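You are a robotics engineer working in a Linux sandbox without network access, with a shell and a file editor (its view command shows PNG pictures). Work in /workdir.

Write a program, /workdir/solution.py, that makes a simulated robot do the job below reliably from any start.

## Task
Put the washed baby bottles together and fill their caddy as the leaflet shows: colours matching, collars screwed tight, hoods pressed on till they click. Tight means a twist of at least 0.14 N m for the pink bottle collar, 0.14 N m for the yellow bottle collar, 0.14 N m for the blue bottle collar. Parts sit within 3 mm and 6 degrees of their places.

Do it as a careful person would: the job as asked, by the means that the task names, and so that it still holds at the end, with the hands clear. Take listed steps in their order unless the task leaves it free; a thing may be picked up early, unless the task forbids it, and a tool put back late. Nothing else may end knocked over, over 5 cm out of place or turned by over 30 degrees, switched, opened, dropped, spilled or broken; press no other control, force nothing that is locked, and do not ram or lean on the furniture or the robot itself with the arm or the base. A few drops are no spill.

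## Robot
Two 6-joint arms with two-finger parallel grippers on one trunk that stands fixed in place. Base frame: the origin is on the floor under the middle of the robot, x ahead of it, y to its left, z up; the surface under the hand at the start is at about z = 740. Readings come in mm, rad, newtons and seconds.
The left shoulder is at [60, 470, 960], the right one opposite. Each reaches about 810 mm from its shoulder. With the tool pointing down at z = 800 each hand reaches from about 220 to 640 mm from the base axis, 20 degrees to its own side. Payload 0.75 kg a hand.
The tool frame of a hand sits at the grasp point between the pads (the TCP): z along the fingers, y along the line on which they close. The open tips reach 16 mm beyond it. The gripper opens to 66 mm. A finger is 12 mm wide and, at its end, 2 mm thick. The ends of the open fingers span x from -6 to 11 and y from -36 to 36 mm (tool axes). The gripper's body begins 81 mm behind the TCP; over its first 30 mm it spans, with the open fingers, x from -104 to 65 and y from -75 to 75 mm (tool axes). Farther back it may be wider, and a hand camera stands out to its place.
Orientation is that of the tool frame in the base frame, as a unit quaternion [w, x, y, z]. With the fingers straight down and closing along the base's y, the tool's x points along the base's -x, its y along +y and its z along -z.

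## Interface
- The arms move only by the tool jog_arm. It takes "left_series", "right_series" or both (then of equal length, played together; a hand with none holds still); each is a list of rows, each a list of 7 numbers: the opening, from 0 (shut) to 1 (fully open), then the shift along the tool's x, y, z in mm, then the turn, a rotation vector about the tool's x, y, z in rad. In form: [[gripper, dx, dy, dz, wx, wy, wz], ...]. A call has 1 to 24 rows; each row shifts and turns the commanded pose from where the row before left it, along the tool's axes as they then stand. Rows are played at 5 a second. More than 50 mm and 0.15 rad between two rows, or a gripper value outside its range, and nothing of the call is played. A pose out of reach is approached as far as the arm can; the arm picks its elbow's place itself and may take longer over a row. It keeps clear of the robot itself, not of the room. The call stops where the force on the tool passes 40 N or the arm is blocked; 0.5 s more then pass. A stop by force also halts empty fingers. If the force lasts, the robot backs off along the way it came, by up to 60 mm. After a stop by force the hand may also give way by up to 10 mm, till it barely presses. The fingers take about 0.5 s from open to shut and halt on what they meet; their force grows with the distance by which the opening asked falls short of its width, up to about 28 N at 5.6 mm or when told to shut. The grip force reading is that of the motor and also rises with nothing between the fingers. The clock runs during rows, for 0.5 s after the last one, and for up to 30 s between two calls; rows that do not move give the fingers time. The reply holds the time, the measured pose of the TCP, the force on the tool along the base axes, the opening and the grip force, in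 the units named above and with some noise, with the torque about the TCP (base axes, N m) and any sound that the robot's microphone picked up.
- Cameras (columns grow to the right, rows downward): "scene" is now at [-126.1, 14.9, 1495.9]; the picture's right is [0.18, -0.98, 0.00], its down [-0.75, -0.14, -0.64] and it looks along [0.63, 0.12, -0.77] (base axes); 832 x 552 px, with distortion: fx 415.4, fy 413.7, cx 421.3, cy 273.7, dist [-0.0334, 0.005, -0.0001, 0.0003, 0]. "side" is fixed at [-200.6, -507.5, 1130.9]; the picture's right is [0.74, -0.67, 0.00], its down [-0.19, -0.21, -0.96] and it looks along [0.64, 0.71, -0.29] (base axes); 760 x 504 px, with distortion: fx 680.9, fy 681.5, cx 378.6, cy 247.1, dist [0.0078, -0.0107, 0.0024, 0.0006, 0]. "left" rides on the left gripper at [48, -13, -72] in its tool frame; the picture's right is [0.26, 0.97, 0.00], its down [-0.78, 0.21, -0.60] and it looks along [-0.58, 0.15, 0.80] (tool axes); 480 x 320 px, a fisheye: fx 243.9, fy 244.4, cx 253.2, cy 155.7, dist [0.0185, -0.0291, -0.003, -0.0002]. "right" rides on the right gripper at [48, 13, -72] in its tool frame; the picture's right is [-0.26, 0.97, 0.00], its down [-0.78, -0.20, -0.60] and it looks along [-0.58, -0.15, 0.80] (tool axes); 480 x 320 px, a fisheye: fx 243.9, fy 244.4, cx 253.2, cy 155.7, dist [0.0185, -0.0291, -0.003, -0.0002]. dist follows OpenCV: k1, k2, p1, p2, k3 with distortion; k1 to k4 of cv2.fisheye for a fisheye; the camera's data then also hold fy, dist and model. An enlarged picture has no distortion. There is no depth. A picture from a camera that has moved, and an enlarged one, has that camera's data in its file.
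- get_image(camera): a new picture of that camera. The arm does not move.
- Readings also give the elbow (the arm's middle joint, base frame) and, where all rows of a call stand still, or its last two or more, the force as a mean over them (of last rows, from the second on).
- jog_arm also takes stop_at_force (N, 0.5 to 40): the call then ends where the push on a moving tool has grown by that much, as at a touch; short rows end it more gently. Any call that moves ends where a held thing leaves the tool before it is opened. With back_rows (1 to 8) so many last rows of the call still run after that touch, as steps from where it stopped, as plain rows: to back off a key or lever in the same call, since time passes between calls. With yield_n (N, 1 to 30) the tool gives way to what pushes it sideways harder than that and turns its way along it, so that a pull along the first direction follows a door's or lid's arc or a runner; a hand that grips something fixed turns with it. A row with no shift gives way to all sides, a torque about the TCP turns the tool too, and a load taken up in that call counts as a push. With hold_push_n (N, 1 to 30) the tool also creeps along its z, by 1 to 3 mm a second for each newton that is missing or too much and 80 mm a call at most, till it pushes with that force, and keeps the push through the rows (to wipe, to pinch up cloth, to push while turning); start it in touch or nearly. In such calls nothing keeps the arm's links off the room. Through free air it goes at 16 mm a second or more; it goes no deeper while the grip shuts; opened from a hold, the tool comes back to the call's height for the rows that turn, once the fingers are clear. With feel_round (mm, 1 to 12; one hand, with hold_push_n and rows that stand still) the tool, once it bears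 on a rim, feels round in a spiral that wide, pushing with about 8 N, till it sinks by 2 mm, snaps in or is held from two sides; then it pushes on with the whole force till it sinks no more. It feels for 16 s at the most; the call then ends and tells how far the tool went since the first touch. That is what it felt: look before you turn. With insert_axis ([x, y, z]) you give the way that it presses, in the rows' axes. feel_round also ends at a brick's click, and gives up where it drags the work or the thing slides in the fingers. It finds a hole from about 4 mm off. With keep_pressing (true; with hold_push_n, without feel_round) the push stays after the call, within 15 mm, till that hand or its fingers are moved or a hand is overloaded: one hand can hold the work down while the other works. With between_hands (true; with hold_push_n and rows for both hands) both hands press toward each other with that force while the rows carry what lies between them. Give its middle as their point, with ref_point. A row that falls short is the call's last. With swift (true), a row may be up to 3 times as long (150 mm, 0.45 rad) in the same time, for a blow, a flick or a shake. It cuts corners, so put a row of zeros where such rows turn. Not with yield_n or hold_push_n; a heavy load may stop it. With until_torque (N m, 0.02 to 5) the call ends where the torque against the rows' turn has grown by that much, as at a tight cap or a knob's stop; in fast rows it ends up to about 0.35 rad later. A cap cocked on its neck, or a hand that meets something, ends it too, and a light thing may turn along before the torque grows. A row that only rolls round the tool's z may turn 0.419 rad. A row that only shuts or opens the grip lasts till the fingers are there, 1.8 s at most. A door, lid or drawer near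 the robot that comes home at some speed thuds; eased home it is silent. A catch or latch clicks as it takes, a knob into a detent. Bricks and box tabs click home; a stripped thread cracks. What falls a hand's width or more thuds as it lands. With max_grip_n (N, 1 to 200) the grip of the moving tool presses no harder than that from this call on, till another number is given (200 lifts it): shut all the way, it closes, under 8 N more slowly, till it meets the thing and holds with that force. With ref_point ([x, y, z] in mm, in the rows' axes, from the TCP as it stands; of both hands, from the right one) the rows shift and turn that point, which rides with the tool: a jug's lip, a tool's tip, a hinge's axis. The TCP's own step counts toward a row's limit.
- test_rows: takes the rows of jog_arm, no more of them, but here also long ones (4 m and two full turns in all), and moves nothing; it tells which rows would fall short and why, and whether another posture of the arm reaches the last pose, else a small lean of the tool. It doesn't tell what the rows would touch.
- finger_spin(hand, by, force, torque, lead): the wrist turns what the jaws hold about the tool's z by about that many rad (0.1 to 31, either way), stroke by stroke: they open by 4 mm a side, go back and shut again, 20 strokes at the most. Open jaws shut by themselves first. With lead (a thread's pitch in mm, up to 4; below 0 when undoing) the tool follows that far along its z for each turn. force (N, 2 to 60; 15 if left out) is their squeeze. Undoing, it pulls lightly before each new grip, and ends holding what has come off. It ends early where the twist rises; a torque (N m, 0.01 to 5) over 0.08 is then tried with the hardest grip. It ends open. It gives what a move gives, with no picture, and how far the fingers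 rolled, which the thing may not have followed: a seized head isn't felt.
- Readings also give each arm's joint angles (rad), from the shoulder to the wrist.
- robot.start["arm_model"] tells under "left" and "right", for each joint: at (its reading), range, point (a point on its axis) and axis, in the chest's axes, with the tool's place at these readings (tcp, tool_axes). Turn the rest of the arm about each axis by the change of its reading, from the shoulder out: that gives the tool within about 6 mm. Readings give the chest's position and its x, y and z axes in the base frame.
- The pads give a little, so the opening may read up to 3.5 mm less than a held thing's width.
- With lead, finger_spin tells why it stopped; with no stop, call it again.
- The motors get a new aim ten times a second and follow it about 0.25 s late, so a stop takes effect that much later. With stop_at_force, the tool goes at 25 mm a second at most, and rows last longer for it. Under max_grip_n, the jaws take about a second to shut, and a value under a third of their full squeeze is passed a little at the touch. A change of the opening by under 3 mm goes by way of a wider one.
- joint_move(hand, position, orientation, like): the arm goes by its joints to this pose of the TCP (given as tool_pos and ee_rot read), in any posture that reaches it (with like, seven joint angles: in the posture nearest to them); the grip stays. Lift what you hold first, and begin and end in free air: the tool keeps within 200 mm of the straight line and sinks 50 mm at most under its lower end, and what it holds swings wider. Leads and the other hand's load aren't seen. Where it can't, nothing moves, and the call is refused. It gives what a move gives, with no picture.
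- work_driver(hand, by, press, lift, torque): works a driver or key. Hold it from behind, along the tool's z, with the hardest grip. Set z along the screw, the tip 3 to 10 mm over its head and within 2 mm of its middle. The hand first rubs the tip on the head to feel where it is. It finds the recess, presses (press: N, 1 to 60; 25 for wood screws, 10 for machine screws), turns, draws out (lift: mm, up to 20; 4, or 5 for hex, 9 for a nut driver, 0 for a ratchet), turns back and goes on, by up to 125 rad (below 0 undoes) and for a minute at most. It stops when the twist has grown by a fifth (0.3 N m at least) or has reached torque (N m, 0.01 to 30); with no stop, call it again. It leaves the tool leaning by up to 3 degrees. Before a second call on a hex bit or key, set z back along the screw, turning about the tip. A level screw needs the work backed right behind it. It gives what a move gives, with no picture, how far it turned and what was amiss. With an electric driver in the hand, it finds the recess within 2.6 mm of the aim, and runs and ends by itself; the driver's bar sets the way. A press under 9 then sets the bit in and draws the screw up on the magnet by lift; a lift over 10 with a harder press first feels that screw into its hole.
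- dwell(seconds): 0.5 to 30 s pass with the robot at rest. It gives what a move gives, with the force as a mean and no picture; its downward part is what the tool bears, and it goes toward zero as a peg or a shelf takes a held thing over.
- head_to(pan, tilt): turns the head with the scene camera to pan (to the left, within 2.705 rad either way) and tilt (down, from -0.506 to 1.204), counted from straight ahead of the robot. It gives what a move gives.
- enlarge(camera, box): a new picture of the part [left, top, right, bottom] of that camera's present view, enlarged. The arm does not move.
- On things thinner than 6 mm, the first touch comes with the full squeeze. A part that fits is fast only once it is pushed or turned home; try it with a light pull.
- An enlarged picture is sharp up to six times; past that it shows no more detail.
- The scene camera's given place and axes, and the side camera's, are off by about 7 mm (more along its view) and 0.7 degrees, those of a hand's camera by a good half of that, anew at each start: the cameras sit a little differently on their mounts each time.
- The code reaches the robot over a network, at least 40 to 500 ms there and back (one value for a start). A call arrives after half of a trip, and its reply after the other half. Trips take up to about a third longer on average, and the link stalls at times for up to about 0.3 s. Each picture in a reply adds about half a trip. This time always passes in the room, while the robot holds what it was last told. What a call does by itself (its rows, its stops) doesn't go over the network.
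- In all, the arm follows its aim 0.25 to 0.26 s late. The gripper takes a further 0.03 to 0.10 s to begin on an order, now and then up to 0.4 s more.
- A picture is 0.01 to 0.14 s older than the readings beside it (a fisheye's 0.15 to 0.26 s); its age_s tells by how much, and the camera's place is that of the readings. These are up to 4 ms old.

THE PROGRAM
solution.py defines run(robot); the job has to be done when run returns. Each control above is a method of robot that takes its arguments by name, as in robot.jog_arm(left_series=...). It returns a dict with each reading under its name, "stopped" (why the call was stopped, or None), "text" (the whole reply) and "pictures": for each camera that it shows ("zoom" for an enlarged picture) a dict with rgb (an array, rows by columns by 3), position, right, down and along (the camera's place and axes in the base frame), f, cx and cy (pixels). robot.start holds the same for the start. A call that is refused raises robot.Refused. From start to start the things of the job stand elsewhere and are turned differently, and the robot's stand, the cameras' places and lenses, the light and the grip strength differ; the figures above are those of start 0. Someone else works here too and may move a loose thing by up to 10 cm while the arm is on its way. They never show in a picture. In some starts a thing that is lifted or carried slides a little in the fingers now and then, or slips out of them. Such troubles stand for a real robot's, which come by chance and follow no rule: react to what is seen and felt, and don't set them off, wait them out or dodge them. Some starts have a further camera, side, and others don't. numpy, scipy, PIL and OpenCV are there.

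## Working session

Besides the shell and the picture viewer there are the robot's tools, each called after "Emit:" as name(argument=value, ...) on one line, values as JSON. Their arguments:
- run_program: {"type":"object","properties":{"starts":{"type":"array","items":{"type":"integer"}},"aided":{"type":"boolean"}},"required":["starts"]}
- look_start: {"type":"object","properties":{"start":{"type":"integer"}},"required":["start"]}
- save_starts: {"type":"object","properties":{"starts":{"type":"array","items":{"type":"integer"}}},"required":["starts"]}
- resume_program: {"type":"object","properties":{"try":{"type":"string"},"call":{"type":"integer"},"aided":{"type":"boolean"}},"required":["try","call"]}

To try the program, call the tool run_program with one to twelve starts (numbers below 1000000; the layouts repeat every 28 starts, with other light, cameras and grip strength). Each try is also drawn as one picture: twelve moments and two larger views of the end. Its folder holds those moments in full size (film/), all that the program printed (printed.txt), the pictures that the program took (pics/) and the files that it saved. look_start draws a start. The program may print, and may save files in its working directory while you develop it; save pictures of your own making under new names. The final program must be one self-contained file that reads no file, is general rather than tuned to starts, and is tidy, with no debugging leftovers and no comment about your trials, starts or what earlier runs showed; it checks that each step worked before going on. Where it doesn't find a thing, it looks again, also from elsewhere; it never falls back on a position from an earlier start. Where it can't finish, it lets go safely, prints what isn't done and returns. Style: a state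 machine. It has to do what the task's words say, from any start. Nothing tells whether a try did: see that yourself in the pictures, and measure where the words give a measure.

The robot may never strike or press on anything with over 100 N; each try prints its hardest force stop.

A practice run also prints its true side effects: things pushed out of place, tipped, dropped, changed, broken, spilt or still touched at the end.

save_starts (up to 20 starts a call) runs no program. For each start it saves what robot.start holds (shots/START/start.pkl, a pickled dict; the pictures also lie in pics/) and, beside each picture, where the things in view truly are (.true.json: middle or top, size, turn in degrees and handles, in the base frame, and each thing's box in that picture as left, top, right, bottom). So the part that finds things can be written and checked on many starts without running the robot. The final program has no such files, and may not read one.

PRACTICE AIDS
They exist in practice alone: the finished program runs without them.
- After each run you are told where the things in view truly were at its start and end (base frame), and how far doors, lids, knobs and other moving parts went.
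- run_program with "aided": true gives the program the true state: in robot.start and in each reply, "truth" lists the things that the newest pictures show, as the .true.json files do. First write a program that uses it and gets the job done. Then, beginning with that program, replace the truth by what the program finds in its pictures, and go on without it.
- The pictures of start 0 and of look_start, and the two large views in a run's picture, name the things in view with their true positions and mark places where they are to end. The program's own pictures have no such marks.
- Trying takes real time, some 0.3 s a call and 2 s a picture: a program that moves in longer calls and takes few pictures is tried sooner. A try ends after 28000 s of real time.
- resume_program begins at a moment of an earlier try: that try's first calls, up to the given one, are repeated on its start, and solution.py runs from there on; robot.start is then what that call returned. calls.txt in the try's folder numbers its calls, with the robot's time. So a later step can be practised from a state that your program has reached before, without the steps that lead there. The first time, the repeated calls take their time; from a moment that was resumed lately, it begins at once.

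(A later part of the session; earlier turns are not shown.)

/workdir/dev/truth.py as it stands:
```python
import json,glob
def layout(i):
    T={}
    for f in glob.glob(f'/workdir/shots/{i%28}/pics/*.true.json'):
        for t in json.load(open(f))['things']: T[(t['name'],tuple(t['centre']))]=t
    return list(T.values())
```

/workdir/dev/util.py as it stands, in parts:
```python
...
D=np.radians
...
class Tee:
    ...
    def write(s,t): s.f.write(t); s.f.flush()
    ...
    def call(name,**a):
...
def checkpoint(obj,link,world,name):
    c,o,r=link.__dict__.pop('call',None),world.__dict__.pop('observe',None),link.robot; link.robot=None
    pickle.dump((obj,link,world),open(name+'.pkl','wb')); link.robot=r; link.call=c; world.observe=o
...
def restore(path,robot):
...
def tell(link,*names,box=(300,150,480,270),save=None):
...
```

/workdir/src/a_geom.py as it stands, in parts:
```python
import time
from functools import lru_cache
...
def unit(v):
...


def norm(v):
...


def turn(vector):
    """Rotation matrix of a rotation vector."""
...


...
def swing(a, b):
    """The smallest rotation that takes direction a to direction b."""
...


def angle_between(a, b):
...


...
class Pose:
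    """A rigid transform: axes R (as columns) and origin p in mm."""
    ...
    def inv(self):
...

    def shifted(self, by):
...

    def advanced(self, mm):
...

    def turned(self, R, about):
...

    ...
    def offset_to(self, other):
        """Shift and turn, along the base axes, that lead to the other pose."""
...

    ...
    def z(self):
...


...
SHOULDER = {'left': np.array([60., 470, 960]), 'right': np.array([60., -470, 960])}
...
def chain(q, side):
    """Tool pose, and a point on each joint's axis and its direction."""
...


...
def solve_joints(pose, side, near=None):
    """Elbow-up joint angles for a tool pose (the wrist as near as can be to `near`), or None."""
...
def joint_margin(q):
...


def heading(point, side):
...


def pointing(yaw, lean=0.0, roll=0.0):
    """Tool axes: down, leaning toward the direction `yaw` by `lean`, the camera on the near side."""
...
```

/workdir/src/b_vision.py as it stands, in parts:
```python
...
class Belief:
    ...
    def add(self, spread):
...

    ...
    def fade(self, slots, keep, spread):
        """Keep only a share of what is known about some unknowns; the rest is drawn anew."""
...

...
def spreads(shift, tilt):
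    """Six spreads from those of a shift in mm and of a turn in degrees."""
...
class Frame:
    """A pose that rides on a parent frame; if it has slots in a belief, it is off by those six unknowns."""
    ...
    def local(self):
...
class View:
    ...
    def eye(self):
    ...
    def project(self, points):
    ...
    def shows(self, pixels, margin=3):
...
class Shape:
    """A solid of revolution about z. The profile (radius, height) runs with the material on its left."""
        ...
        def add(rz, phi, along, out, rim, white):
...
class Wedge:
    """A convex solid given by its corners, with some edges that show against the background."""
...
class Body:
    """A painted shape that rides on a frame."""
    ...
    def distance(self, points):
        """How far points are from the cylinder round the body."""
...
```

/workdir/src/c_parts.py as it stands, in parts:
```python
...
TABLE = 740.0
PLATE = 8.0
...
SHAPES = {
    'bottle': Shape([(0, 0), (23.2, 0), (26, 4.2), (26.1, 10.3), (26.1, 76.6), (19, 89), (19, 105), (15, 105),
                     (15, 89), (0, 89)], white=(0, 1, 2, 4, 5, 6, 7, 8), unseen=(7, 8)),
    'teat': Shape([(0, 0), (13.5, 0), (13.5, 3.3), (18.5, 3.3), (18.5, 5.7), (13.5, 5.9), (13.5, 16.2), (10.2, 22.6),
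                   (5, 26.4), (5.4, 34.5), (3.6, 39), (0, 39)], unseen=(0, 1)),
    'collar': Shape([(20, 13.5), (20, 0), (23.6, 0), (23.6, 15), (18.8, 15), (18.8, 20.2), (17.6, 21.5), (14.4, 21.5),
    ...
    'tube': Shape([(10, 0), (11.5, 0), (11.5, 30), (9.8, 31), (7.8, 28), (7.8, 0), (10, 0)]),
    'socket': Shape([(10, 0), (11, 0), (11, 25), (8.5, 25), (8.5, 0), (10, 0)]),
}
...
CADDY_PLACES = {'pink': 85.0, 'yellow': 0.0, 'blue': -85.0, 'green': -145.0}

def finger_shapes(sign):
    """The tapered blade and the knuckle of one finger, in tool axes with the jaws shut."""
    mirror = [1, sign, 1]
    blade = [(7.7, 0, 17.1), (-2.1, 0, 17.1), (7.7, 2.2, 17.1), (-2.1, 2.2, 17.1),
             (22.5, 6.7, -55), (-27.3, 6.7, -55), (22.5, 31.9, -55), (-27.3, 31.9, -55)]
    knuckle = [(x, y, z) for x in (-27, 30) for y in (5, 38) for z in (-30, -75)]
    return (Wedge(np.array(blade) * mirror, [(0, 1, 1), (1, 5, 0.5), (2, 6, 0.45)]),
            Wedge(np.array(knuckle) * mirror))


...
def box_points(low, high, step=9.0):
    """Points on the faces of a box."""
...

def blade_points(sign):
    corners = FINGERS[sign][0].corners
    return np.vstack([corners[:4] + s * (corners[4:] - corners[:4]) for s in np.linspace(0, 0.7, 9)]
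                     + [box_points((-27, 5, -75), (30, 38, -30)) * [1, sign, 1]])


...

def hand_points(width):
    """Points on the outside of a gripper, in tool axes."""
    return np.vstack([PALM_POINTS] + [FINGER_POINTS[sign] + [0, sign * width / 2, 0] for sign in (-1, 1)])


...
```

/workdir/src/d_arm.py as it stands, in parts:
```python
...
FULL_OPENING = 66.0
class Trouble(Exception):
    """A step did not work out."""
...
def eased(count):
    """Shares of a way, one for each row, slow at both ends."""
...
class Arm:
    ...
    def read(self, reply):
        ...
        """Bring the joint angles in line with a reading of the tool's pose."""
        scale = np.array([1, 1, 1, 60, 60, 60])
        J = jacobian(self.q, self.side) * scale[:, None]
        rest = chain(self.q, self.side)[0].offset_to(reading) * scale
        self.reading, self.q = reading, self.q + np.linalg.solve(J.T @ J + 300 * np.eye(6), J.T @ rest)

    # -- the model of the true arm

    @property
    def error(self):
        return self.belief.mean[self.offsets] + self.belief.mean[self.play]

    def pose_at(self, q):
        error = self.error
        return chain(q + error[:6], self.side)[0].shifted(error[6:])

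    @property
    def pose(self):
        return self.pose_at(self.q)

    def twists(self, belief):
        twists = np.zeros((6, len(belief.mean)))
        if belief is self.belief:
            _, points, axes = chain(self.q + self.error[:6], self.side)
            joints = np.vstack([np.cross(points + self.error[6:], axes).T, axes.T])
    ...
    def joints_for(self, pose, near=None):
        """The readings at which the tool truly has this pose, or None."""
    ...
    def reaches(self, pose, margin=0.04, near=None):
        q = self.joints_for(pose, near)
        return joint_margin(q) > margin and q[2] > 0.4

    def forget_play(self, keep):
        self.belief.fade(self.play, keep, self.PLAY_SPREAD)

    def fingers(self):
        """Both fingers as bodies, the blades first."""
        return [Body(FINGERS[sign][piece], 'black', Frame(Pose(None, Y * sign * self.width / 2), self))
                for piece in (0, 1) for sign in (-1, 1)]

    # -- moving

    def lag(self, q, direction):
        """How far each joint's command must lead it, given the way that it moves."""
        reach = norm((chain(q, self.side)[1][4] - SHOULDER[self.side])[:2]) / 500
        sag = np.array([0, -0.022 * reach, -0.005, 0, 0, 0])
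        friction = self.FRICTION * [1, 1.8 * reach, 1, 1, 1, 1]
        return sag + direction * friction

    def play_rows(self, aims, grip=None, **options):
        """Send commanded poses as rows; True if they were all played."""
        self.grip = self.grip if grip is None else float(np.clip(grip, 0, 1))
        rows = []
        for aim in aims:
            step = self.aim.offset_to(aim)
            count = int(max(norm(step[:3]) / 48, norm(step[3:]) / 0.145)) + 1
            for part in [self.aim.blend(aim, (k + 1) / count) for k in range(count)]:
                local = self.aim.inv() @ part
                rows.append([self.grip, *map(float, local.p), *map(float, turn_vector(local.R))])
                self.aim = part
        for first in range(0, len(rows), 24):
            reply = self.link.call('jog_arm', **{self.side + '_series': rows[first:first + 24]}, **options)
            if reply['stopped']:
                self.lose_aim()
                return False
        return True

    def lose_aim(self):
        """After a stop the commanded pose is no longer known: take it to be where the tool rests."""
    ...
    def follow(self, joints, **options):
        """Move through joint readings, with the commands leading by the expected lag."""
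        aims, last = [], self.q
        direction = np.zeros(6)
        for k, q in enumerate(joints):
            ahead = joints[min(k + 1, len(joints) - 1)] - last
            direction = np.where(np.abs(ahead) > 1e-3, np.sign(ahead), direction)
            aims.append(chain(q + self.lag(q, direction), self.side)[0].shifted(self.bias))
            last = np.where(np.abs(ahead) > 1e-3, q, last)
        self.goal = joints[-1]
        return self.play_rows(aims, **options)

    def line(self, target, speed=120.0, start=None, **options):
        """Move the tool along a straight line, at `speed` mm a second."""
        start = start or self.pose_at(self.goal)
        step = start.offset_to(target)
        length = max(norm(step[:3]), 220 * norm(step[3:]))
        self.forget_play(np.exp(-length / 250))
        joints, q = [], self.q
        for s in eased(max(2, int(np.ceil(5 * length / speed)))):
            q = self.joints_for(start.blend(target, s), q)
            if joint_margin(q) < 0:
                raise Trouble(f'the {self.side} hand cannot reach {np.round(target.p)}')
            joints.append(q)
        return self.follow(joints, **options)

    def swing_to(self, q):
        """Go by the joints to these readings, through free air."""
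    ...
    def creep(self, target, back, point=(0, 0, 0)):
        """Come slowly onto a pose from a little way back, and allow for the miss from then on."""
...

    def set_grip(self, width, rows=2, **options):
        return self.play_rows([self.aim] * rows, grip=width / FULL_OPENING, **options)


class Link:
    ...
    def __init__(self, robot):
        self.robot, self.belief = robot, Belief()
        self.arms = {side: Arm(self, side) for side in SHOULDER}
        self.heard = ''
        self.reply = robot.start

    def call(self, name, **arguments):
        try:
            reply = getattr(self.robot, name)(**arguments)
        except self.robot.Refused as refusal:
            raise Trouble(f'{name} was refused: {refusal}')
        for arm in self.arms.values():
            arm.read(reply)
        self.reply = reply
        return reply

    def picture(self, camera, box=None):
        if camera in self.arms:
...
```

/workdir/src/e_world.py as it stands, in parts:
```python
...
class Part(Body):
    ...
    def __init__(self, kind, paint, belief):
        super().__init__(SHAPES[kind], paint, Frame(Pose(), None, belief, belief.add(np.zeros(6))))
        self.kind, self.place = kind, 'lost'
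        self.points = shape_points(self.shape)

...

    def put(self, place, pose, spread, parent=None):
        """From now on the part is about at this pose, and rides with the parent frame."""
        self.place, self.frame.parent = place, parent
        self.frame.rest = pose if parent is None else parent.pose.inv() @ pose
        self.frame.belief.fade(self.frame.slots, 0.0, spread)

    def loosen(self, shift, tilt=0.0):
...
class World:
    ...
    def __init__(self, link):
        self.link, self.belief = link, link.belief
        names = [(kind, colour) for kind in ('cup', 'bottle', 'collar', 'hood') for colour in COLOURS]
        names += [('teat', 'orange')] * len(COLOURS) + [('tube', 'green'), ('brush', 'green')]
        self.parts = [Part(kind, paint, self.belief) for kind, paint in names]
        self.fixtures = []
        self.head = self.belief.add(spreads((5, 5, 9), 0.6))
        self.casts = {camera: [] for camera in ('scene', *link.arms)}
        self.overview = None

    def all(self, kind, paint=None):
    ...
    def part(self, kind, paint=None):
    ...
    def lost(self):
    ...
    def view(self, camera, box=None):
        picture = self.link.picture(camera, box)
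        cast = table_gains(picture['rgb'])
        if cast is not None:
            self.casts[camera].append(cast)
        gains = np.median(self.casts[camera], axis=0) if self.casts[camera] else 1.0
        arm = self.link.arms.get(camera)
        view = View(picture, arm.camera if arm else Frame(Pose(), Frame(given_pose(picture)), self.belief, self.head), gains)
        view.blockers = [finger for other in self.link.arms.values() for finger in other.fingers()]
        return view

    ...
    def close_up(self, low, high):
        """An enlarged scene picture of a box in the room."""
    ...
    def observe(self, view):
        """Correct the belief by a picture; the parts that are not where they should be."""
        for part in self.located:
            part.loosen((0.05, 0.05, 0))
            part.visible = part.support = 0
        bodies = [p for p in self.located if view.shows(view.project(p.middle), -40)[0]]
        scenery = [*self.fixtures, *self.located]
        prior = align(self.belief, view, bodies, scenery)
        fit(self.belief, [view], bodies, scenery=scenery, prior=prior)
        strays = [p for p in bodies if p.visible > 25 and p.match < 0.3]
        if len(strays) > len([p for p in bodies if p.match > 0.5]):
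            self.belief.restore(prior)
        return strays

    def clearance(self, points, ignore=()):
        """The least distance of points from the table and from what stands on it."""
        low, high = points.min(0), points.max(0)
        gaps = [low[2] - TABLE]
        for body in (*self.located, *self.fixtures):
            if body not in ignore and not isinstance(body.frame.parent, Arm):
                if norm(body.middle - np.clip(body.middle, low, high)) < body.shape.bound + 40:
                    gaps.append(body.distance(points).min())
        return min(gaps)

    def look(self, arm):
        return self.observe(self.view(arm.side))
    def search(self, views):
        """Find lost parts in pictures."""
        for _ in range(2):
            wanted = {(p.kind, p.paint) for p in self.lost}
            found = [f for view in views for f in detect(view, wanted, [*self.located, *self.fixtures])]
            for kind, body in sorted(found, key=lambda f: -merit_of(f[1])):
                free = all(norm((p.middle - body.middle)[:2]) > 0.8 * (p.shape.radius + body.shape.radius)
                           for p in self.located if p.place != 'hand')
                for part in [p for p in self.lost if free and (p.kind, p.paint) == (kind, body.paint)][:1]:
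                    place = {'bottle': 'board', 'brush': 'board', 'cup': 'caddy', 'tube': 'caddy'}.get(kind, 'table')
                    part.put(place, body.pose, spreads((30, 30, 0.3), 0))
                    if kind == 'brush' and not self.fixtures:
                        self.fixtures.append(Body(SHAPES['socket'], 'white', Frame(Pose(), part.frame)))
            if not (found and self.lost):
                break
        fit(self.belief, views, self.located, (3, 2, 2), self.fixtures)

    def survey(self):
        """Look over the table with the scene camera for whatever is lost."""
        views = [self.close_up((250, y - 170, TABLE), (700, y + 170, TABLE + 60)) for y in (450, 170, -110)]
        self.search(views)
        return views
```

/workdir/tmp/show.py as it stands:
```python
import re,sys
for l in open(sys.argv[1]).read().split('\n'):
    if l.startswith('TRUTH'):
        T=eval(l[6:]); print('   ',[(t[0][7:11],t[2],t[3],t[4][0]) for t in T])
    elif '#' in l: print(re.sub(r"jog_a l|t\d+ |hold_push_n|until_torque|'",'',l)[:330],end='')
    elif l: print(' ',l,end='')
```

View /workdir/start0/pics/000_scene.png

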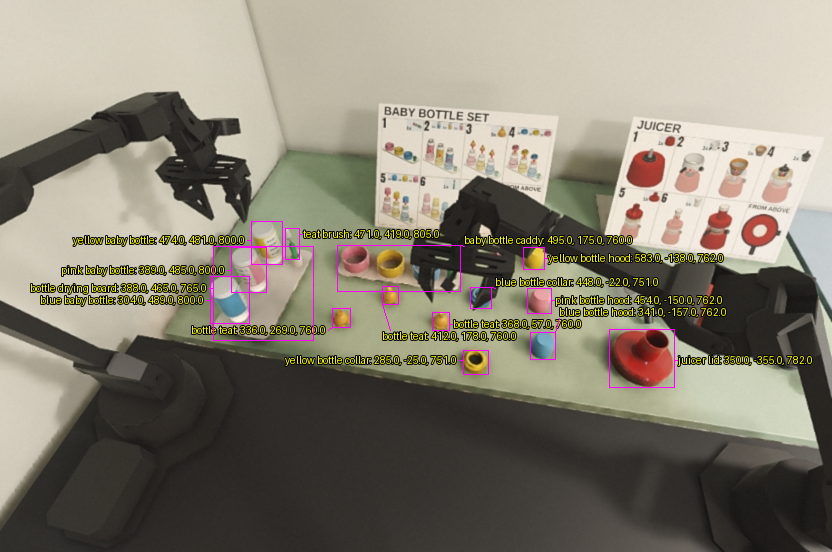

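```bash
cd /workdir; python3 tmp/show.py runs/013_start0/log.txt | cut -c1-260 | head -80; ls runs/013_start0; cat runs/013_start0/printed.txt | tail -30 | cut -c1-400
```

```text
    [('baby', 22.0, 1, 749.0), ('bott', 104.0, 1, 849.0)]
   #2  n18 {: 4} p[505.1 199.5 866.8] w45.5 g27.6 F[-6.3  4.1  6.1] Mz0.1    q6 2.59    [('baby', 8.0, 0, 749.0), ('bott', -50.0, 0, 848.0)]
   #4 joint l n0  p[505.1 199.5 866.8] w45.5 g28.0 F[-2.2  2.3 -2.8] Mz-0.04     #5  n3  p[504.8 199.7 867. ] w58.4 g0.1 F[-2.5  3.  -1. ] Mz-0.03     #6  n24  p[506.2 196.8 877.5] w58.4 g0.1 F[ 5.9 -4.6 -1.6] Mz0.01     #7  n16  p[505.8 197.3 877.5] w58.4 g0.
   #11  n18 {: 4} p[504.9 199.5 867.2] w45.5 g28.6 F[-6.5  4.9  5.6] Mz0.03    q6 0.09    [('baby', 4.0, 1, 749.0), ('bott', 155.0, 1, 847.0)]
   #13  n18 {: 4} p[505.6 199.7 865.4] w45.5 g27.9 F[ 1.6 -1.6  8.5] Mz0.06    q6 2.79    [('baby', 3.0, 0, 749.0), ('bott', 1.0, 0, 845.0)]
   #15 joint l n0  p[505.5 199.7 865.4] w45.5 g27.7 F[-3.5  2.3 -1.1] Mz-0.04     #16  n3  p[505.4 199.8 865.6] w57.7 g0.0 F[-1.5  1.4 -0.8] Mz-0.04     #17  n24  p[505.  198.1 872.5] w57.7 g0.0 F[ 7.3 -4.3 -3.6] Mz-0.03     #18  n16  p[504.6 198.6 873.5] w57.
   #22  n3 {: 4} p[505.2 197.7 864.9] w45.8 g27.3 F[ 3.4 -2.2 12.3] Mz0.11    q6 -2.16    [('baby', 2.0, 0, 749.0), ('bott', -24.0, 0, 845.0)]
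   #24  n3 {: 4} p[504.5 197.7 864.8] w45.8 g27.8 F[ 4.4 -4.2  9.3] Mz0.11    q6 -1.72    [('baby', 2.0, 0, 749.0), ('bott', -50.0, 0, 845.0)]
   #26  n3 {: 4} p[504.1 198.1 864.7] w45.8 g27.9 F[-5.5  3.7  5.8] Mz0.05    q6 -1.27    [('baby', 2.0, 0, 749.0), ('bott', -76.0, 0, 845.0)]
   #28  n3 {: 4} p[504.4 199.2 864.3] w45.8 g28.2 F[-2.   1.4  8.3] Mz0.1    q6 -0.82    [('baby', 2.0, 1, 749.0), ('bott', -101.0, 1, 844.0)]
   #30  n3 {: 4} p[504.6 199.5 864.2] w45.8 g27.8 F[-4.1  2.5  7.3] Mz0.05    q6 -0.36    [('baby', 2.0, 1, 749.0), ('bott', -127.0, 1, 844.0)]
   #32  n3 {: 4} p[504.9 199.6 864.1] w45.8 g27.8 F[-2.1  1.6  5.7] Mz0.11    q6 0.08    [('baby', 1.0, 1, 749.0), ('bott', -153.0, 1, 844.0)]
   #34  n10 {: 10} p[506.3 198.7 864.3] w45.8 g27.8 F[-1.3  0.1 13.3] Mz0.11      [('baby', 2.0, 2, 748.0), ('bott', -153.0, 2, 844.0)]
   #36  n3 {: 10} p[506.1 198.1 864.1] w45.8 g28.4 F[-5.5  4.  10.9] Mz0.04    q6 0.53    [('baby', 1.0, 2, 748.0), ('bott', -178.0, 2, 843.0)]
   #38  n2 {: 10} p[506.1 197.7 863.7] w45.8 g27.4 F[-6.1  2.9 11.7] Mz0.02    q6 0.83    [('baby', 0.0, 3, 748.0), ('bott', 165.0, 3, 843.0)]
   #40  n10 {: 20} p[506.7 196.9 863.2] w45.8 g27.0 F[-6.7  3.1 21.9] Mz0.09      [('baby', 1.0, 3, 748.0), ('bott', 166.0, 3, 843.0)]
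   #42  n3 {: 20} p[507.2 198.4 861.3] w45.8 g27.5 F[-10.9   7.8  18.8] Mz0.12    q6 1.28    [('baby', 0.0, 2, 748.0), ('bott', 141.0, 2, 843.0)]
   #44  n2 {: 20} p[507.3 199.3 860.5] w45.8 g28.0 F[-4.6  3.3 21.5] Mz0.2    q6 1.58    [('baby', -1.0, 1, 748.0), ('bott', 124.0, 1, 843.0)]
   #46  n10 {: 28} p[509.4 199.3 850. ] w44.4 g28.0 F[-6.1  3.3 33.4] Mz0.13      [('baby', 1.0, 2, 748.0), ('bott', 126.0, 1, 843.0)]
   #48  n3 {: 28} p[508.1 199.2 848.7] w44.1 g26.4 F[-6.5  2.4 29.1] Mz0.51    q6 1.99    [('baby', -19.0, 1, 748.0), ('bott', 104.0, 1, 843.0)]
   #50  n2 {: 28} p[508.7 198.9 848.7] w43.8 g25.6 F[-6.3  4.1 30.7] Mz0.44    q6 2.3    [('baby', -37.0, 1, 749.0), ('bott', 86.0, 1, 843.0)]
    [('baby', -37.0, 1, 749.0), ('bott', 86.0, 1, 843.0)]
   #53 joint l n0  p[508.5 198.6 849.1] w43.8 g26.1 F[ 2.5 -1.1  0.4] Mz0.0     #54  n3  p[508.3 198.8 849.3] w57.7 g0.0 F[ 0.   0.1 -1.7] Mz-0.05     #55  n24  p[504.9 198.2 873.7] w57.7 g0.0 F[ 1.1 -1.3 -2.2] Mz0.01     #56  n16  p[505.  197.7 873.7] w57.7 g
   #60  n14 {: 28} p[508.9 192.4 848.9] w43.8 g27.2 F[-4.4  0.3 31.2] Mz0.12     #61  n1 {: 28} p[509.  192.5 849. ] w43.8 g27.3 F[-14.5   8.5  26.3] Mz-0.06     #62  n5 {: 28, : 0.05} p[508.7 191.9 849.2] w43.8 g27.1 F[ 0.1 -0.7  2. ] Mz-0.02 stopped in row 2
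   #64  n1 {: 28} p[508.8 191.8 849.3] w43.8 g27.0 F[-1.9  1.6  7.5] Mz-0.02     #65  n5 {: 28, : 0.08} p[509.2 188.  849.6] w43.8 g27.3 F[-0.1 -0.6  0.1] Mz-0.01 stopped in row 3 (left hand): the torque grew by the amount asked; the commanded pose is now the 
   #67  n1 {: 28} p[509.7 188.3 849.7] w43.8 g27.3 F[ 0.4 -0.7  6.4] Mz0.03     #68  n5 {: 28, : 0.11} p[509.1 183.6 849.6] w43.8 g27.3 F[-2.8  1.   0.1] Mz-0.03 stopped in row 3 (left hand): the torque grew by the amount asked; the commanded pose is now the m
   #70  n1 {: 28} p[510.2 184.1 849.5] w43.8 g26.5 F[ 1.2 -1.6  5.2] Mz0.01     #71  n5 {: 28, : 0.14} p[510.5 179.5 849.2] w43.4 g26.4 F[ 0.9 -0.9  0. ] Mz-0.09 stopped in row 3 (left hand): the torque grew by the amount asked; the commanded pose is now the m
   #73  n1 {: 28} p[511.4 180.6 849.7] w43.4 g26.3 F[-0.7  1.1  3.2] Mz-0.1     #74  n5 {: 28, : 0.17} p[509.6 177.2 848.9] w43.0 g25.7 F[ 2.4 -0.2  0.8] Mz-0.05 stopped in row 3 (left hand): the torque grew by the amount asked; the commanded pose is now the m
   #76  n1 {: 28} p[510.8 177.7 848.9] w43.0 g26.3 F[-5.6  3.4  4.8] Mz-0.1     #77  n5 {: 28, : 0.2} p[512.5 175.4 848.5] w43.0 g25.3 F[ 3.1 -2.2  0.7] Mz-0.08 stopped in row 3 (left hand): the torque grew by the amount asked; the commanded pose is now the me
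   #79  n1 {: 28} p[513.6 176.  848.6] w43.0 g25.4 F[ 1.2 -0.4  3.2] Mz-0.08     #80  n5 {: 28, : 0.25} p[513.4 172.5 847.9] w42.7 g23.9 F[ 3.3 -0.9  0.2] Mz0.0 stopped in row 4 (left hand): the torque grew by the amount asked; the commanded pose is now the me
calls.txt
film
film.png
log.txt
ov
pics
printed.txt
solution.py
```

```bash
cd /workdir; cat > solution.py <<'EOF'
import sys; sys.path[:0]=['/workdir/dev']
from util import *
def run(robot):
    sys.stdout=Tee()
    m,link,world=restore('/workdir/runs/011_start0/collar.pkl',robot); L,R=link.arms['left'],link.arms['right']
    c='yellow'; t=world.part('collar',c); b=world.part('bottle',c)
    names=('yellow baby','yellow bottle collar'); tell(link,*names)
    def at(q6,h):
        T=Pose(pointing(heading(b.pose.p,'left')),b.pose([0,0,h+19.5])); q=L.joints_for(T,L.q); q[5]=q6; return q
    def regrip(h):
        L.swing_to(L.q); L.set_grip(58,3); L.follow([at(q6,h+6) for q6 in np.linspace(L.q[5],-2.6,40)]); L.line(L.pose_at(at(-2.6,h)),14); L.set_grip(0,4); tell(link,*names)
    def stroke(n,push,step=0.15,**o):
        r=link.call('jog_arm',left_series=[[0,0,0,0,0,0,step]]*n,hold_push_n=push,**o); print('q6',L.q[5].round(2)); tell(link,*names); return r
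    stroke(18,4); regrip(99); stroke(18,4); stroke(18,4); regrip(97)
    stroke(16,4)
    for k in range(8):
        r=stroke(3,7,until_torque=0.1)
    L.swing_to(L.q)
    checkpoint(m,link,world,'seated')
    regrip(97)
    for push in (8,12,16,20):
        link.call('jog_arm',left_series=[[0,0,0,0,0,0,0]]*6,hold_push_n=push); tell(link,*names)
        stroke(10,push,0.05,until_torque=0.3)
        L.swing_to(L.q)
    tell(link,*names,save='a')
    L.set_grip(58,3); L.line(L.pose.shifted(Z*60))
EOF
```

```text
(no output)
```

Emit:
resume_program(try="011_start0", call=332, aided=true)

```text
start 0: the program ran to its end; ended at 656 s after 70 calls; force stops 0; side effects: none; picture: runs/014_start0/film.png
truly, at the start (base frame, mm): pink baby bottle middle [389.0, 485.0, 800.0], turned 87.0 degrees; bottle teat middle [336.0, 269.0, 760.0], turned 117.0 degrees; yellow baby bottle middle [474.0, 481.0, 800.0], turned 157.0 degrees; bottle teat middle [412.0, 178.0, 760.0], turned 99.0 degrees; blue baby bottle middle [304.0, 489.0, 800.0], turned -133.0 degrees; bottle teat middle [368.0, 57.0, 760.0], turned 98.0 degrees; teat brush middle [471.0, 419.0, 805.0], turned 87.0 degrees; pink bottle collar middle [586.0, -64.0, 751.0], turned 81.0 degrees; pink bottle hood middle [454.0, -150.0, 762.0], turned 73.0 degrees; yellow bottle collar middle [285.0, -25.0, 751.0], turned 72.0 degrees; yellow bottle hood middle [583.0, -138.0, 762.0], turned 94.0 degrees; blue bottle collar middle [448.0, -22.0, 751.0], turned 79.0 degrees; blue bottle hood middle [341.0, -157.0, 762.0], turned 74.0 degrees; bottle drying board middle [388.0, 465.0, 765.0], turned -93.0 degrees; baby bottle caddy middle [495.0, 175.0, 760.0], turned -90.0 degrees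; juicer lid middle [350.0, -355.0, 782.0], turned 90.0 degrees
truly, at the end (base frame, mm): pink baby bottle middle [498.0, 279.0, 801.0], turned 73.0 degrees; bottle teat middle [498.0, 279.0, 870.0], turned 129.0 degrees; yellow baby bottle middle [497.0, 196.0, 801.0], turned -150.0 degrees; bottle teat middle [497.0, 196.0, 870.0], turned 10.0 degrees; blue baby bottle middle [497.0, 109.0, 801.0], turned -82.0 degrees; bottle teat middle [496.0, 109.0, 870.0], turned 107.0 degrees; teat brush middle [471.0, 419.0, 805.0], turned 87.0 degrees; pink bottle collar middle [586.0, -64.0, 751.0], turned 81.0 degrees; pink bottle hood middle [454.0, -150.0, 762.0], turned 73.0 degrees; yellow bottle collar middle [497.0, 196.0, 854.0], turned -70.0 degrees; yellow bottle hood middle [583.0, -138.0, 762.0], turned 94.0 degrees; blue bottle collar middle [448.0, -22.0, 751.0], turned 79.0 degrees; blue bottle hood middle [341.0, -157.0, 762.0], turned 74.0 degrees; baby bottle caddy middle [497.0, 174.0, 760.0], turned -90.0 degrees; juicer lid middle [350.0, -355.0, 782.0], turned 90.0 degrees; baby bottle leaflet middle [740.0, 65.0, 873.0], turned -87.0 degrees
```

```bash
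cd /workdir; python3 - <<'EOF'
import re
for l in open('runs/014_start0/log.txt').read().split('\n'):
    if l.startswith('TRUTH'):
        T=eval(l[6:]); print('    => b',T[0][2],'c',T[1][2],'rel',(T[1][2]-T[0][2])%360,'tilt',T[0][3],'z',T[1][4][0])
    elif 'hold_push' in l: print(re.sub(r"jog_a l|t\d+ |hold_push_n|until_torque|'",'',l)[:140],end='')
    elif l.startswith('CH'): print(l)
EOF
```

```text
    => b 22.0 c 104.0 rel 82.0 tilt 1 z 849.0
   #2  n18 {: 4} p[505.1 199.4 866.7] w45.5 g27.6 F[-6.   3.8  4.7] Mz0.05      => b 20.0 c -50.0 rel 290.0 tilt 0 z 848.0
    => b 20.0 c -50.0 rel 290.0 tilt 0 z 848.0
   #11  n18 {: 4} p[505.  199.5 866.5] w45.5 g28.2 F[-5.5  5.3  7.4] Mz0.02      => b 18.0 c 156.0 rel 138.0 tilt 1 z 846.0
   #13  n18 {: 4} p[505.9 199.7 865. ] w45.5 g27.5 F[-3.1  1.3  7.8] Mz0.07      => b 16.0 c 1.0 rel 345.0 tilt 0 z 845.0
    => b 17.0 c 1.0 rel 344.0 tilt 0 z 845.0
   #22  n16 {: 4} p[505.4 199.9 863.7] w45.8 g28.2 F[ 1.7 -1.3 11.1] Mz0.12      => b 11.0 c -135.0 rel 214.0 tilt 1 z 844.0
   #24  n3 {: 7, : 0.1} p[505.8 199.6 863.6] w45.8 g27.5 F[-0.2  1.1 10.1] Mz0.12      => b 10.0 c -161.0 rel 189.0 tilt 1 z 844.0
   #26  n3 {: 7, : 0.1} p[505.6 199.2 863.3] w45.8 g28.1 F[-1.3  0.7  9.3] Mz0.07      => b 10.0 c 174.0 rel 164.0 tilt 1 z 843.0
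   #28  n3 {: 7, : 0.1} p[505.6 199.  862.9] w45.8 g27.3 F[ 3.4 -2.3 12.8] Mz0.1      => b 9.0 c 148.0 rel 139.0 tilt 1 z 843.0
   #30  n3 {: 7, : 0.1} p[505.5 199.3 862.9] w45.8 g27.6 F[-4.   2.6  8.7] Mz0.06      => b 9.0 c 122.0 rel 113.0 tilt 1 z 843.0
   #32  n3 {: 7, : 0.1} p[506.6 200.  862. ] w45.8 g27.4 F[ 3.8 -1.5 11.6] Mz0.19      => b -1.0 c 98.0 rel 99.0 tilt 0 z 843.0
   #34  n3 {: 7, : 0.1} p[506.7 199.7 862.1] w45.8 g27.2 F[0.2 0.9 9.3] Mz0.18      => b -27.0 c 72.0 rel 99.0 tilt 0 z 843.0
   #36  n3 {: 7, : 0.1} p[507.  199.3 861.9] w45.8 g27.4 F[ 3.8 -3.6 13.5] Mz0.15      => b -53.0 c 46.0 rel 99.0 tilt 0 z 843.0
   #38  n3 {: 7, : 0.1} p[506.9 199.5 862. ] w45.8 g27.4 F[-7.2  6.   8.1] Mz0.29  left hand out of reach, approached as far as the arm can:    => b -57.0 c 41.0 rel 98.0 tilt 0 z 843.0
CHECKPOINT seated 40
    => b -57.0 c 41.0 rel 98.0 tilt 0 z 843.0
   #48  n6 {: 8} p[505.9 197.2 865.7] w45.8 g27.8 F[ 3.8 -1.7 11.8] Mz0.04      => b -57.0 c 41.0 rel 98.0 tilt 0 z 843.0
   #50  n10 {: 8, : 0.3} p[505.2 197.3 865.7] w45.5 g27.4 F[-4.   1.9 10.5] Mz0.25      => b -83.0 c 14.0 rel 97.0 tilt 0 z 843.0
   #53  n6 {: 12} p[505.8 196.6 865.2] w45.5 g27.7 F[ 0.4 -0.7 15.8] Mz0.07      => b -83.0 c 14.0 rel 97.0 tilt 1 z 843.0
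   #55  n10 {: 12, : 0.3} p[505.5 196.4 864.9] w45.8 g28.2 F[-3.5  1.1 11.9] Mz0.33      => b -103.0 c -14.0 rel 89.0 tilt 1 z 843.0
   #58  n6 {: 16} p[506.7 196.4 864.2] w45.8 g27.4 F[-1.9  1.8 17.9] Mz0.14      => b -103.0 c -13.0 rel 90.0 tilt 1 z 843.0
   #60  n10 {: 16, : 0.3} p[509.3 197.5 864.5] w46.2 g28.4 F[-2.5  0.8 17.6] Mz0.34      => b -120.0 c -40.0 rel 80.0 tilt 3 z 843.0
   #63  n6 {: 20} p[516.  197.3 864.5] w46.9 g27.9 F[-1.6  1.5 18.5] Mz0.12      => b -121.0 c -41.0 rel 80.0 tilt 8 z 841.0
   #65  n10 {: 20, : 0.3} p[519.5 200.  854.2] w45.1 g26.2 F[-7.6  5.4 20.5] Mz0.27      => b -149.0 c -70.0 rel 79.0 tilt 8 z 842.0
    => b -149.0 c -70.0 rel 79.0 tilt 8 z 841.0
```

```bash
cd /workdir
cat dev/truth.py; python3 - <<'EOF'
import sys; sys.path[:0]=['/workdir/dev']
from util import *
def need(side,c,kind):
    for lean in range(0,75,5):
        th=D(lean); yaw=heading(c,side); R=pointing(yaw,th)
        tips={'collar':3.5,'hood':16}[kind]
        P=Pose(R,[c[0],c[1],TABLE+tips+11*np.cos(th)+7.7*np.sin(th)]).advanced(-6)
        q=solve_joints(P,side)
        if joint_margin(q)>0.04 and q[2]>0.45: return lean
    return 99
for s in range(28):
    out=[]
    for t in layout(s):
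        for kind in('collar','hood'):
            if kind in t['name']:
                c=np.array(t['centre']); l,r=need('left',c,kind),need('right',c,kind)
                out.append(f"{kind[0]}:"+('--' if l==0 else f"{'L' if l<r else 'R'}{min(l,r)}"))
    print(s,' '.join(out),[ (t['name'][:12],t['centre'][:2]) for t in layout(s) if 'juicer' in t['name'] and s<3])
EOF
```

```text
import json,glob
def layout(i):
    T={}
    for f in glob.glob(f'/workdir/shots/{i%28}/pics/*.true.json'):
        for t in json.load(open(f))['things']: T[(t['name'],tuple(t['centre']))]=t
    return list(T.values())
0 c:R25 h:R0 c:-- h:R10 c:R0 h:R0 [('juicer lid', [350.0, -355.0])]
1 c:R10 h:R0 c:-- h:R20 c:R0 h:R0 [('juicer lid', [350.0, -355.0])]
2 c:R20 h:R0 c:-- h:R0 c:R0 h:R0 [('juicer lid', [350.0, -355.0])]
3 c:R5 h:R0 c:-- h:R0 c:R0 h:R0 []
4 c:R10 h:R0 c:-- h:R5 c:-- h:R0 []
5 c:R10 h:R0 c:-- h:R0 c:-- h:R0 []
6 c:R15 h:R0 c:-- h:R0 c:R0 h:R0 []
7 c:R10 h:R0 c:-- h:R35 c:R0 h:R0 []
8 c:L35 h:R0 c:R0 h:R5 c:-- h:R0 []
9 c:R15 h:R0 c:-- h:R5 c:-- h:R0 []
10 c:R40 h:R0 c:-- h:R5 c:R0 h:R0 []
11 c:R40 h:R0 c:-- h:R0 c:R0 h:R0 []
12 c:R10 h:R0 c:-- h:R0 c:-- h:R0 []
13 c:R40 h:R0 c:-- h:R0 c:R0 h:R0 []
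14 c:R15 h:-- c:-- h:R0 c:R0 h:R0 []
15 c:L35 h:R0 c:-- h:R10 c:R0 h:R0 []
16 c:R10 h:R0 c:-- h:R0 c:R0 h:R0 []
17 c:L35 h:R0 c:-- h:R5 c:R5 h:R0 []
18 c:R15 h:R0 c:-- h:R55 c:-- h:R0 []
19 c:R50 h:R10 c:-- h:R15 c:R0 h:-- []
20 c:R20 h:R0 c:-- h:R0 c:R0 h:R0 []
21 c:L30 h:R0 c:-- h:R30 c:-- h:R0 []
22 c:R35 h:R0 c:-- h:R0 c:R0 h:R0 []
23 c:R25 h:R0 c:-- h:R50 c:R5 h:R0 []
24 c:R15 h:R0 c:R0 h:R20 c:R5 h:R0 []
25 c:R30 h:R0 c:-- h:R10 c:R10 h:R0 []
26 c:R10 h:R0 c:-- h:R0 c:-- h:R0 []
27 c:R30 h:R5 c:-- h:R0 c:-- h:R0 []
```

```bash
cd /workdir; python3 - <<'EOF'
import re
p='src/c_parts.py'; s=open(p).read()
a=s.index('def blade_points'); b=s.index('def hand_points')
s=s[:a]+'''def finger_points(sign):
    """Points on a finger, which tapers from the palm to its tip."""
    tip, root = box_points((-4, 0, 17), (9, 2.5, 17), 99), box_points((-35, 8, -81), (30, 42, -81), 99)
    corners = np.vstack([tip + s * (root - tip) for s in np.linspace(0, 1, 15)])
    return np.unique(np.vstack([corners * [share, sign, 1] for share in (1, 0.5, 0)]), axis=0)


FINGER_POINTS = {sign: finger_points(sign) for sign in (-1, 1)}
PALM_BOXES = (((-35, -75, -111), (35, 75, -81)), ((-104, -25, -170), (-35, 25, -81)),
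              ((35, -28, -111), (66, 28, -64)), ((-40, -40, -230), (45, 40, -111)))
PALM_POINTS = np.vstack([box_points(low, high, 13) for low, high in PALM_BOXES])
PALM_SHAPES = [Wedge(box_points(low, high, 999)) for low, high in PALM_BOXES]
LINK_SHAPE = Wedge(box_points((-40, -40, -30), (40, 40, 330), 999))


'''+s[b:]
s=s.replace("""    'socket': Shape(""","""    'peg': Shape([(0, 0), (8, 0), (8, 44), (0, 44)]),
    'socket': Shape(""")
s=s.replace('''

def finger_shapes''','''# How high above the foot of its bottle, or the floor of its cup, the foot of each part ends.
SEATS = {'bottle': 0.0, 'teat': 102.0, 'collar': 94.7, 'hood': 109.7, 'brush': 0.0}
THREAD_START, THREAD_PITCH = 100.8, 3.0


def finger_shapes''')
open(p,'w').write(s)

p='src/d_arm.py'; s=open(p).read()
s=s.replace('''        return joint_margin(q) > margin and q[2] > 0.4
''','''        return joint_margin(q) > margin and q[2] > 0.4 and abs(q[4]) > 0.2
''')
s=s.replace('''    # -- moving
''','''    def bulk(self):
        """The palm and the links as bodies."""
        joints = chain(self.q, self.side)[1]
        links = [Pose(swing(Z, end - start), start) for start, end in zip(joints[1:3], joints[[2, 4]])]
        return ([Body(shape, 'black', Frame(self.pose)) for shape in PALM_SHAPES]
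                + [Body(LINK_SHAPE, 'black', Frame(pose)) for pose in links])

    # -- moving
''')
s=s.replace('''    def set_grip(''','''    def push(self, force, rows, roll=0.0, shift=(0, 0, 0), **options):
        """Press along the tool while it rolls; `shift` is a sideways correction along the base axes."""
        side = self.aim.R.T @ shift * [1, 1, 0]
        series = [[self.grip, *map(float, side * (k == 0)), 0, 0, float(roll / rows)] for k in range(rows)]
        self.aim, self.aim_known = self.aim @ Pose(turn(Z * roll), side), False
        return self.link.call('jog_arm', **{self.side + '_series': series}, hold_push_n=force, **options)

    def set_grip(''')
s=s.replace('''        self.reply = reply
        return reply
''','''        self.reply = reply
        self.heard += reply['text']
        return reply
''') if False else s
open(p,'w').write(s)

p='src/e_world.py'; s=open(p).read()
s=s.replace('''        self.kind, self.place = kind, 'lost'
''','''        self.kind, self.place, self.done = kind, 'lost', False
''')
s=s.replace('''    def put(self,''','''    @property
    def holder(self):
        return self.frame.parent if self.place == 'hand' else None

    @property
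    def upright(self):
        return self.pose.z[2] > 0.7

    def put(self,''')
s=s.replace('''        self.head = self.belief.add''','''        self.caddy = Frame(Pose(), None, self.belief, self.belief.add(np.zeros(6)))
        self.head = self.belief.add''')
s=s.replace('''        view.blockers = [finger for other in self.link.arms.values() for finger in other.fingers()]
''','''        for other in self.link.arms.values():
            view.blockers += other.fingers() + ([] if other is arm else other.bulk())
''')
s=s.replace('''    def clearance(self, points, ignore=()):
        """The least distance of points from the table and from what stands on it."""
        low, high = points.min(0), points.max(0)
        gaps = [low[2] - TABLE]
        for body in (*self.located, *self.fixtures):
            if body not in ignore and not isinstance(body.frame.parent, Arm):
                if norm(body.middle - np.clip(body.middle, low, high)) < body.shape.bound + 40:
                    gaps.append(body.distance(points).min())
        return min(gaps)
''','''    def clearance(self, points, ignore=()):
        """The least distance of points from what stands on the table, as far as 40 mm."""
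        low, high = points.min(0), points.max(0)
        gaps = [40.0]
        for body in (*self.located, *self.fixtures):
            if body not in ignore and not isinstance(body.frame.parent, Arm):
                middle = body.middle
                if norm(middle - np.clip(middle, low, high)) < body.shape.bound + 40:
                    gaps.append(body.distance(points).min())
        return min(gaps)
''')
a=s.index("                    if kind == 'brush' and not self.fixtures"); b=s.index("            if not (found and self.lost)")
s=s[:a]+'''                    if kind in ('brush', 'bottle'):
                        self.add_fixture(part)
            self.join_cups()
'''+s[b:]
s=s.replace('''    def survey(self):''','''    def add_fixture(self, part):
        """Note the peg or the socket that a part stands on."""
        foot = part.pose.inv() @ Pose(None, [*part.pose.p[:2], TABLE + PLATE])
        self.fixtures.append(Body(SHAPES['socket' if part.kind == 'brush' else 'peg'], 'white', Frame(foot, part.frame)))

    def leave_fixtures(self, part):
        for fixture in self.fixtures:
            if fixture.frame.parent is part.frame:
                fixture.frame = Frame(fixture.pose)

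    def join_cups(self):
        """Once two cups are found, tie all of them to the caddy's frame."""
        cups = self.all('cup') + self.all('tube')
        seen = [cup for cup in cups if cup.place != 'lost' and cup.frame.parent is None]
        if len(seen) >= 2:
            way, middle = np.polyfit([CADDY_PLACES[cup.paint] for cup in seen], [cup.pose.p for cup in seen], 1)
            self.caddy.rest = Pose(swing(Y, way * [1, 1, 0]), middle)
            self.belief.fade(self.caddy.slots, 0.0, spreads((30, 30, 0.3), (0, 0, 3)))
            for cup in cups:
                pose = self.caddy.pose @ Pose(None, Y * CADDY_PLACES[cup.paint])
                cup.put('caddy', pose, spreads((0.3, 0.6, 0.1), 0), self.caddy)

    def shake_caddy(self):
        """Allow for a small shift of the caddy after it was touched."""
        self.belief.loosen(self.caddy.slots, spreads((1, 1, 0), (0, 0, 0.3)))

    def survey(self):''')
s=s.replace('''        """Look over the table with the scene camera for whatever is lost."""
        views = [self.close_up((250, y - 170, TABLE), (700, y + 170, TABLE + 60)) for y in (450, 170, -110)]
        self.search(views)
        return views
''','''        """Look over the table with the scene camera, for whatever is lost or was moved."""
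        views = [self.close_up((250, y - 170, TABLE), (700, y + 170, TABLE + 60)) for y in (450, 170, -110)]
        for view in views:
            for part in self.observe(view):
                if part.place == 'table':
                    part.place = 'lost'
        if self.lost:
            self.search(views)
''')
s=s.replace('''        bodies = [p for p in self.located if view.shows(view.project(p.middle), -40)[0]]
''','''        bodies = [p for p in self.located if view.shows(view.project(p.middle), -40)[0]]
        if not bodies:
            return []
''')
open(p,'w').write(s)
EOF
cat > src/f_moves.py <<'EOF'
from e_world import *


# ------------------------------------------------------- moving and gripping

# Where the fingertips end along a part, upright and upside down, its width there, and the squeeze.
Grip = namedtuple('Grip', 'tips inverted_tips width squeeze')
GRIPS = {'bottle': Grip(64.0, 26.0, 52.0, 200), 'teat': Grip(10.5, 16.0, 27.0, 14),
         'collar': Grip(3.5, 14.0, 47.0, 200), 'hood': Grip(14.0, 22.0, 44.0, 200),
         'brush': Grip(39.0, 39.0, 13.0, 200)}
AMPLE_ROOM = 12.0


def grasp_of(part, yaw, lean=0.0):
    """The tool pose that takes a standing part from above."""
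    grip = GRIPS[part.kind]
    up, tips = (part.pose.z, grip.tips) if part.pose.z[2] > 0 else (-part.pose.z, grip.inverted_tips)
    pads = part.pose(Z * tips) + up * (11 * np.cos(lean) + 7.7 * np.sin(lean))
    return Pose(swing(Z, up) @ pointing(yaw, lean), pads).advanced(-6)


def holding_at(held, place, yaw, lean=0.0):
    """The tool pose that has a part, held as `held` in tool axes, stand upright with its foot at a place."""
    tool = Pose(pointing(yaw, lean))
    part = tool @ held
    return tool.turned(swing(part.z, Z), part.p).shifted(place - part.p)


def opening_for(part):
    return min(GRIPS[part.kind].width + 17, FULL_OPENING)


def approaches(arm, point, leans=(0,), span=100):
    """Ways to come at a point, as (cost, yaw, lean)."""
    natural = heading(point, arm.side)
    return [(2 * abs(off) + 10 * lean, natural + off, lean)
            for lean in np.radians(leans) for off in np.radians(np.arange(-span, span + 1, 10))]


class Mover:
    """Safe travel, picking up and setting down."""

    def __init__(self, world):
        self.world, self.link = world, world.link

    # -- planning

    def outside(self, arm):
        """Points on a hand and on what it holds, in tool axes."""
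        points = hand_points(max(arm.width, arm.grip * FULL_OPENING))
        return points if arm.held is None else np.vstack([points, arm.held.frame.local(arm.held.points)])

    def room(self, arm, poses, points, ignore=()):
        """The room round a hand at some poses; below 0 if one is out of reach or too low."""
        if not all(arm.reaches(pose) and pose(PALM_POINTS)[:, 2].min() > TABLE + 4 for pose in poses):
            return -np.inf
        return min(self.world.clearance(pose(points), ignore) for pose in poses)

    @staticmethod
    def best(options, room_of):
        """Of options (cost, ...), the one with most room for its cost: (worth, ...), or None if none has room."""
        best = None
        for cost, *option in sorted(options, key=lambda option: option[0]):
            if best and AMPLE_ROOM - cost <= best[0]:
                break
            room = min(room_of(*option), AMPLE_ROOM)
            if room > 1 and (best is None or room - cost > best[0]):
                best = (room - cost, *option)
        return best

    def plan_grasp(self, arm, part, leans=(0,)):
        points = hand_points(opening_for(part))
        ignore = [part] + [f for f in self.world.fixtures if f.frame.parent is part.frame]

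        def room_of(yaw, lean):
            grasp = grasp_of(part, yaw, lean)
            poses = [grasp, grasp.advanced(-32), grasp.advanced(-75), grasp.shifted(Z * 60)]
            return self.room(arm, poses, points, ignore)

        return self.best(approaches(arm, part.pose.p, leans), room_of)

    # -- moving

    def travel(self, arm, pose, q=None):
        """Go through free air, in an arc as high as need be."""
        q = arm.joints_for(pose) if q is None else q
        if joint_margin(q) < 0:
            raise Trouble(f'the {arm.side} hand cannot reach {np.round(pose.p)}')
        if not arm.aim_known:
            arm.swing_to(arm.q)
        start, points = arm.goal, self.outside(arm)
        length = max(norm(arm.pose_at(start).p - pose.p) / 36, np.abs(q - start).max() / 0.1,
                     norm(arm.pose_at(start).offset_to(pose)[3:]) / 0.1)
        shares = eased(int(length) + 3)

        def room_at(joints):
            spots = arm.pose_at(joints)(points)
            return min(self.world.clearance(spots), spots[:, 2].min() - TABLE)

        enough, paths = min(room_at(start) - 3, room_at(q) - 3, 25), []
        for arc in (0, 0.06, 0.12, 0.2, 0.3, 0.42):
            path = [start + s * (q - start) - arc * np.sin(np.pi * s) ** 0.7 * np.eye(6)[1] for s in shares[:-1]] + [q]
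            paths.append((min(map(room_at, path)), path))
            if paths[-1][0] > enough:
                break
        room, path = max(paths, key=lambda found: found[0])
        if room < min(enough, 3):
            raise Trouble(f'the {arm.side} hand has no free way to {np.round(pose.p)}')
        arm.forget_play(np.exp(-length / 8))
        arm.bias = np.zeros(3)
        arm.follow(path)
        if np.abs(arm.q - q).max() > 0.2:
            arm.swing_to(q)

    def park(self, arm):
        pose = Pose(pointing(0), SHOULDER[arm.side] * [1, 0.93, 1] + [210, 0, 50])
        if norm(arm.pose.p - pose.p) > 40:
            self.travel(arm, pose)

    def sight(self, arm, part):
        """Look, and insist on seeing a part where it is thought to be."""
        if part.place == 'hand':
            part.loosen(0.5, 1.0)
        elif part.place != 'caddy':
            part.loosen((1.5, 1.5, 0))
        view = self.world.view(arm.side)
        self.world.observe(view)
        if part.match < 0.4:
            if part.place == 'table':
                part.place = 'lost'
                self.world.search([view])
            raise Trouble(f'the {part} is not where it was')

    def line_up(self, arm, target, back, part, tolerance=1.0):
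        """Creep onto a pose and look, till it is met. `target` gives the pose from what is known by then."""
        for _ in range(4):
            point = np.zeros(3) if arm.held is None else arm.held.frame.local.p
            arm.creep(target(), back, point)
            self.sight(arm, part)
            miss = target()(point) - arm.pose(point)
            note('miss', miss.round(1), np.degrees(angle_between(target().z, arm.pose.z)).round(1))
            if norm(np.cross(miss, unit(back))) < tolerance and angle_between(target().z, arm.pose.z) < 0.03:
                return

    # -- gripping

    def take(self, arm, part, grasp, start=75):
        """Come at a part along the tool, looking on the way, and grip it. `grasp` gives the tool's pose."""
        grip = GRIPS[part.kind]
        arm.grip = opening_for(part) / FULL_OPENING
        self.travel(arm, grasp().advanced(-start))
        self.sight(arm, part)
        arm.line(grasp().advanced(-40))
        self.sight(arm, part)
        self.line_up(arm, grasp, -12 * grasp().z, part, 1.5)
        arm.set_grip(0, rows=5, max_grip_n=grip.squeeze)
        if not grip.width - 9 < arm.width < grip.width + 3:
            width = arm.width
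            arm.set_grip(opening_for(part), rows=4)
            raise Trouble(f'the {arm.side} hand closed to {width} mm on the {part}')
        self.world.leave_fixtures(part)
        held = arm.pose.inv() @ part.pose
        pads = held(Z * held.inv()(Z * 8)[2])
        part.put('hand', arm.pose @ held.shifted(-Y * pads[1]), spreads((1.5, 0.5, 1.5), (1, 3, 1)), arm)
        arm.held = part

    def pick(self, arm, part, yaw, lean=0.0):
        self.take(arm, part, lambda: grasp_of(part, yaw, lean))
        arm.line(arm.pose.shifted(Z * 60), 60)
        self.sight(arm, part)

    def let_go(self, arm, width=None):
        arm.set_grip(width or opening_for(arm.held), rows=4)
        arm.held = None

    def set_down(self, arm, spot, yaw, lean):
        """Stand the held part on the table."""
        part = arm.held

        def over(height):
            return holding_at(part.frame.local, spot + Z * height, yaw, lean)

        self.travel(arm, over(55))
        self.sight(arm, part)
        arm.line(over(12), 70)
        self.sight(arm, part)
        arm.line(over(-1), 14)
        self.let_go(arm)
        part.put('table', Pose(None, [*part.pose.p[:2], TABLE]), spreads((2, 2, 0.3), 0))
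        arm.line(arm.pose.advanced(-70), 70)
        self.sight(arm, part)
EOF
sed -i 's/^import time$/import time\nfrom collections import namedtuple\nfrom enum import Enum, auto/' src/a_geom.py
cat >> src/a_geom.py <<'EOF'


def note(*words):
    print('    ', *words)
EOF
python3 - <<'EOF'
p='/workdir/src/d_arm.py'; s=open(p).read()
s=s.replace('''        """Send commanded poses as rows; True if they were all played."""''','''        """Send commanded poses as rows."""''')
s=s.replace('''                self.lose_aim()
                return False
        return True
''','''                self.lose_aim()
                raise Trouble(f'the {self.side} arm was stopped: {reply["stopped"]}')
''')
s=s.replace('''        if reply['stopped']:
            self.lose_aim()
        return not reply['stopped']
''','''        if reply['stopped']:
            self.lose_aim()
            raise Trouble(f'the {self.side} arm was stopped: {reply["stopped"]}')
''')
s=s.replace("        return self.play_rows(","        self.play_rows(").replace("        return self.follow(","        self.follow(")
s=s.replace("        self.heard = ''\n        self.reply = robot.start\n","").replace("        self.reply = reply\n","")
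open(p,'w').write(s)
EOF
```

```text
(no output)
```

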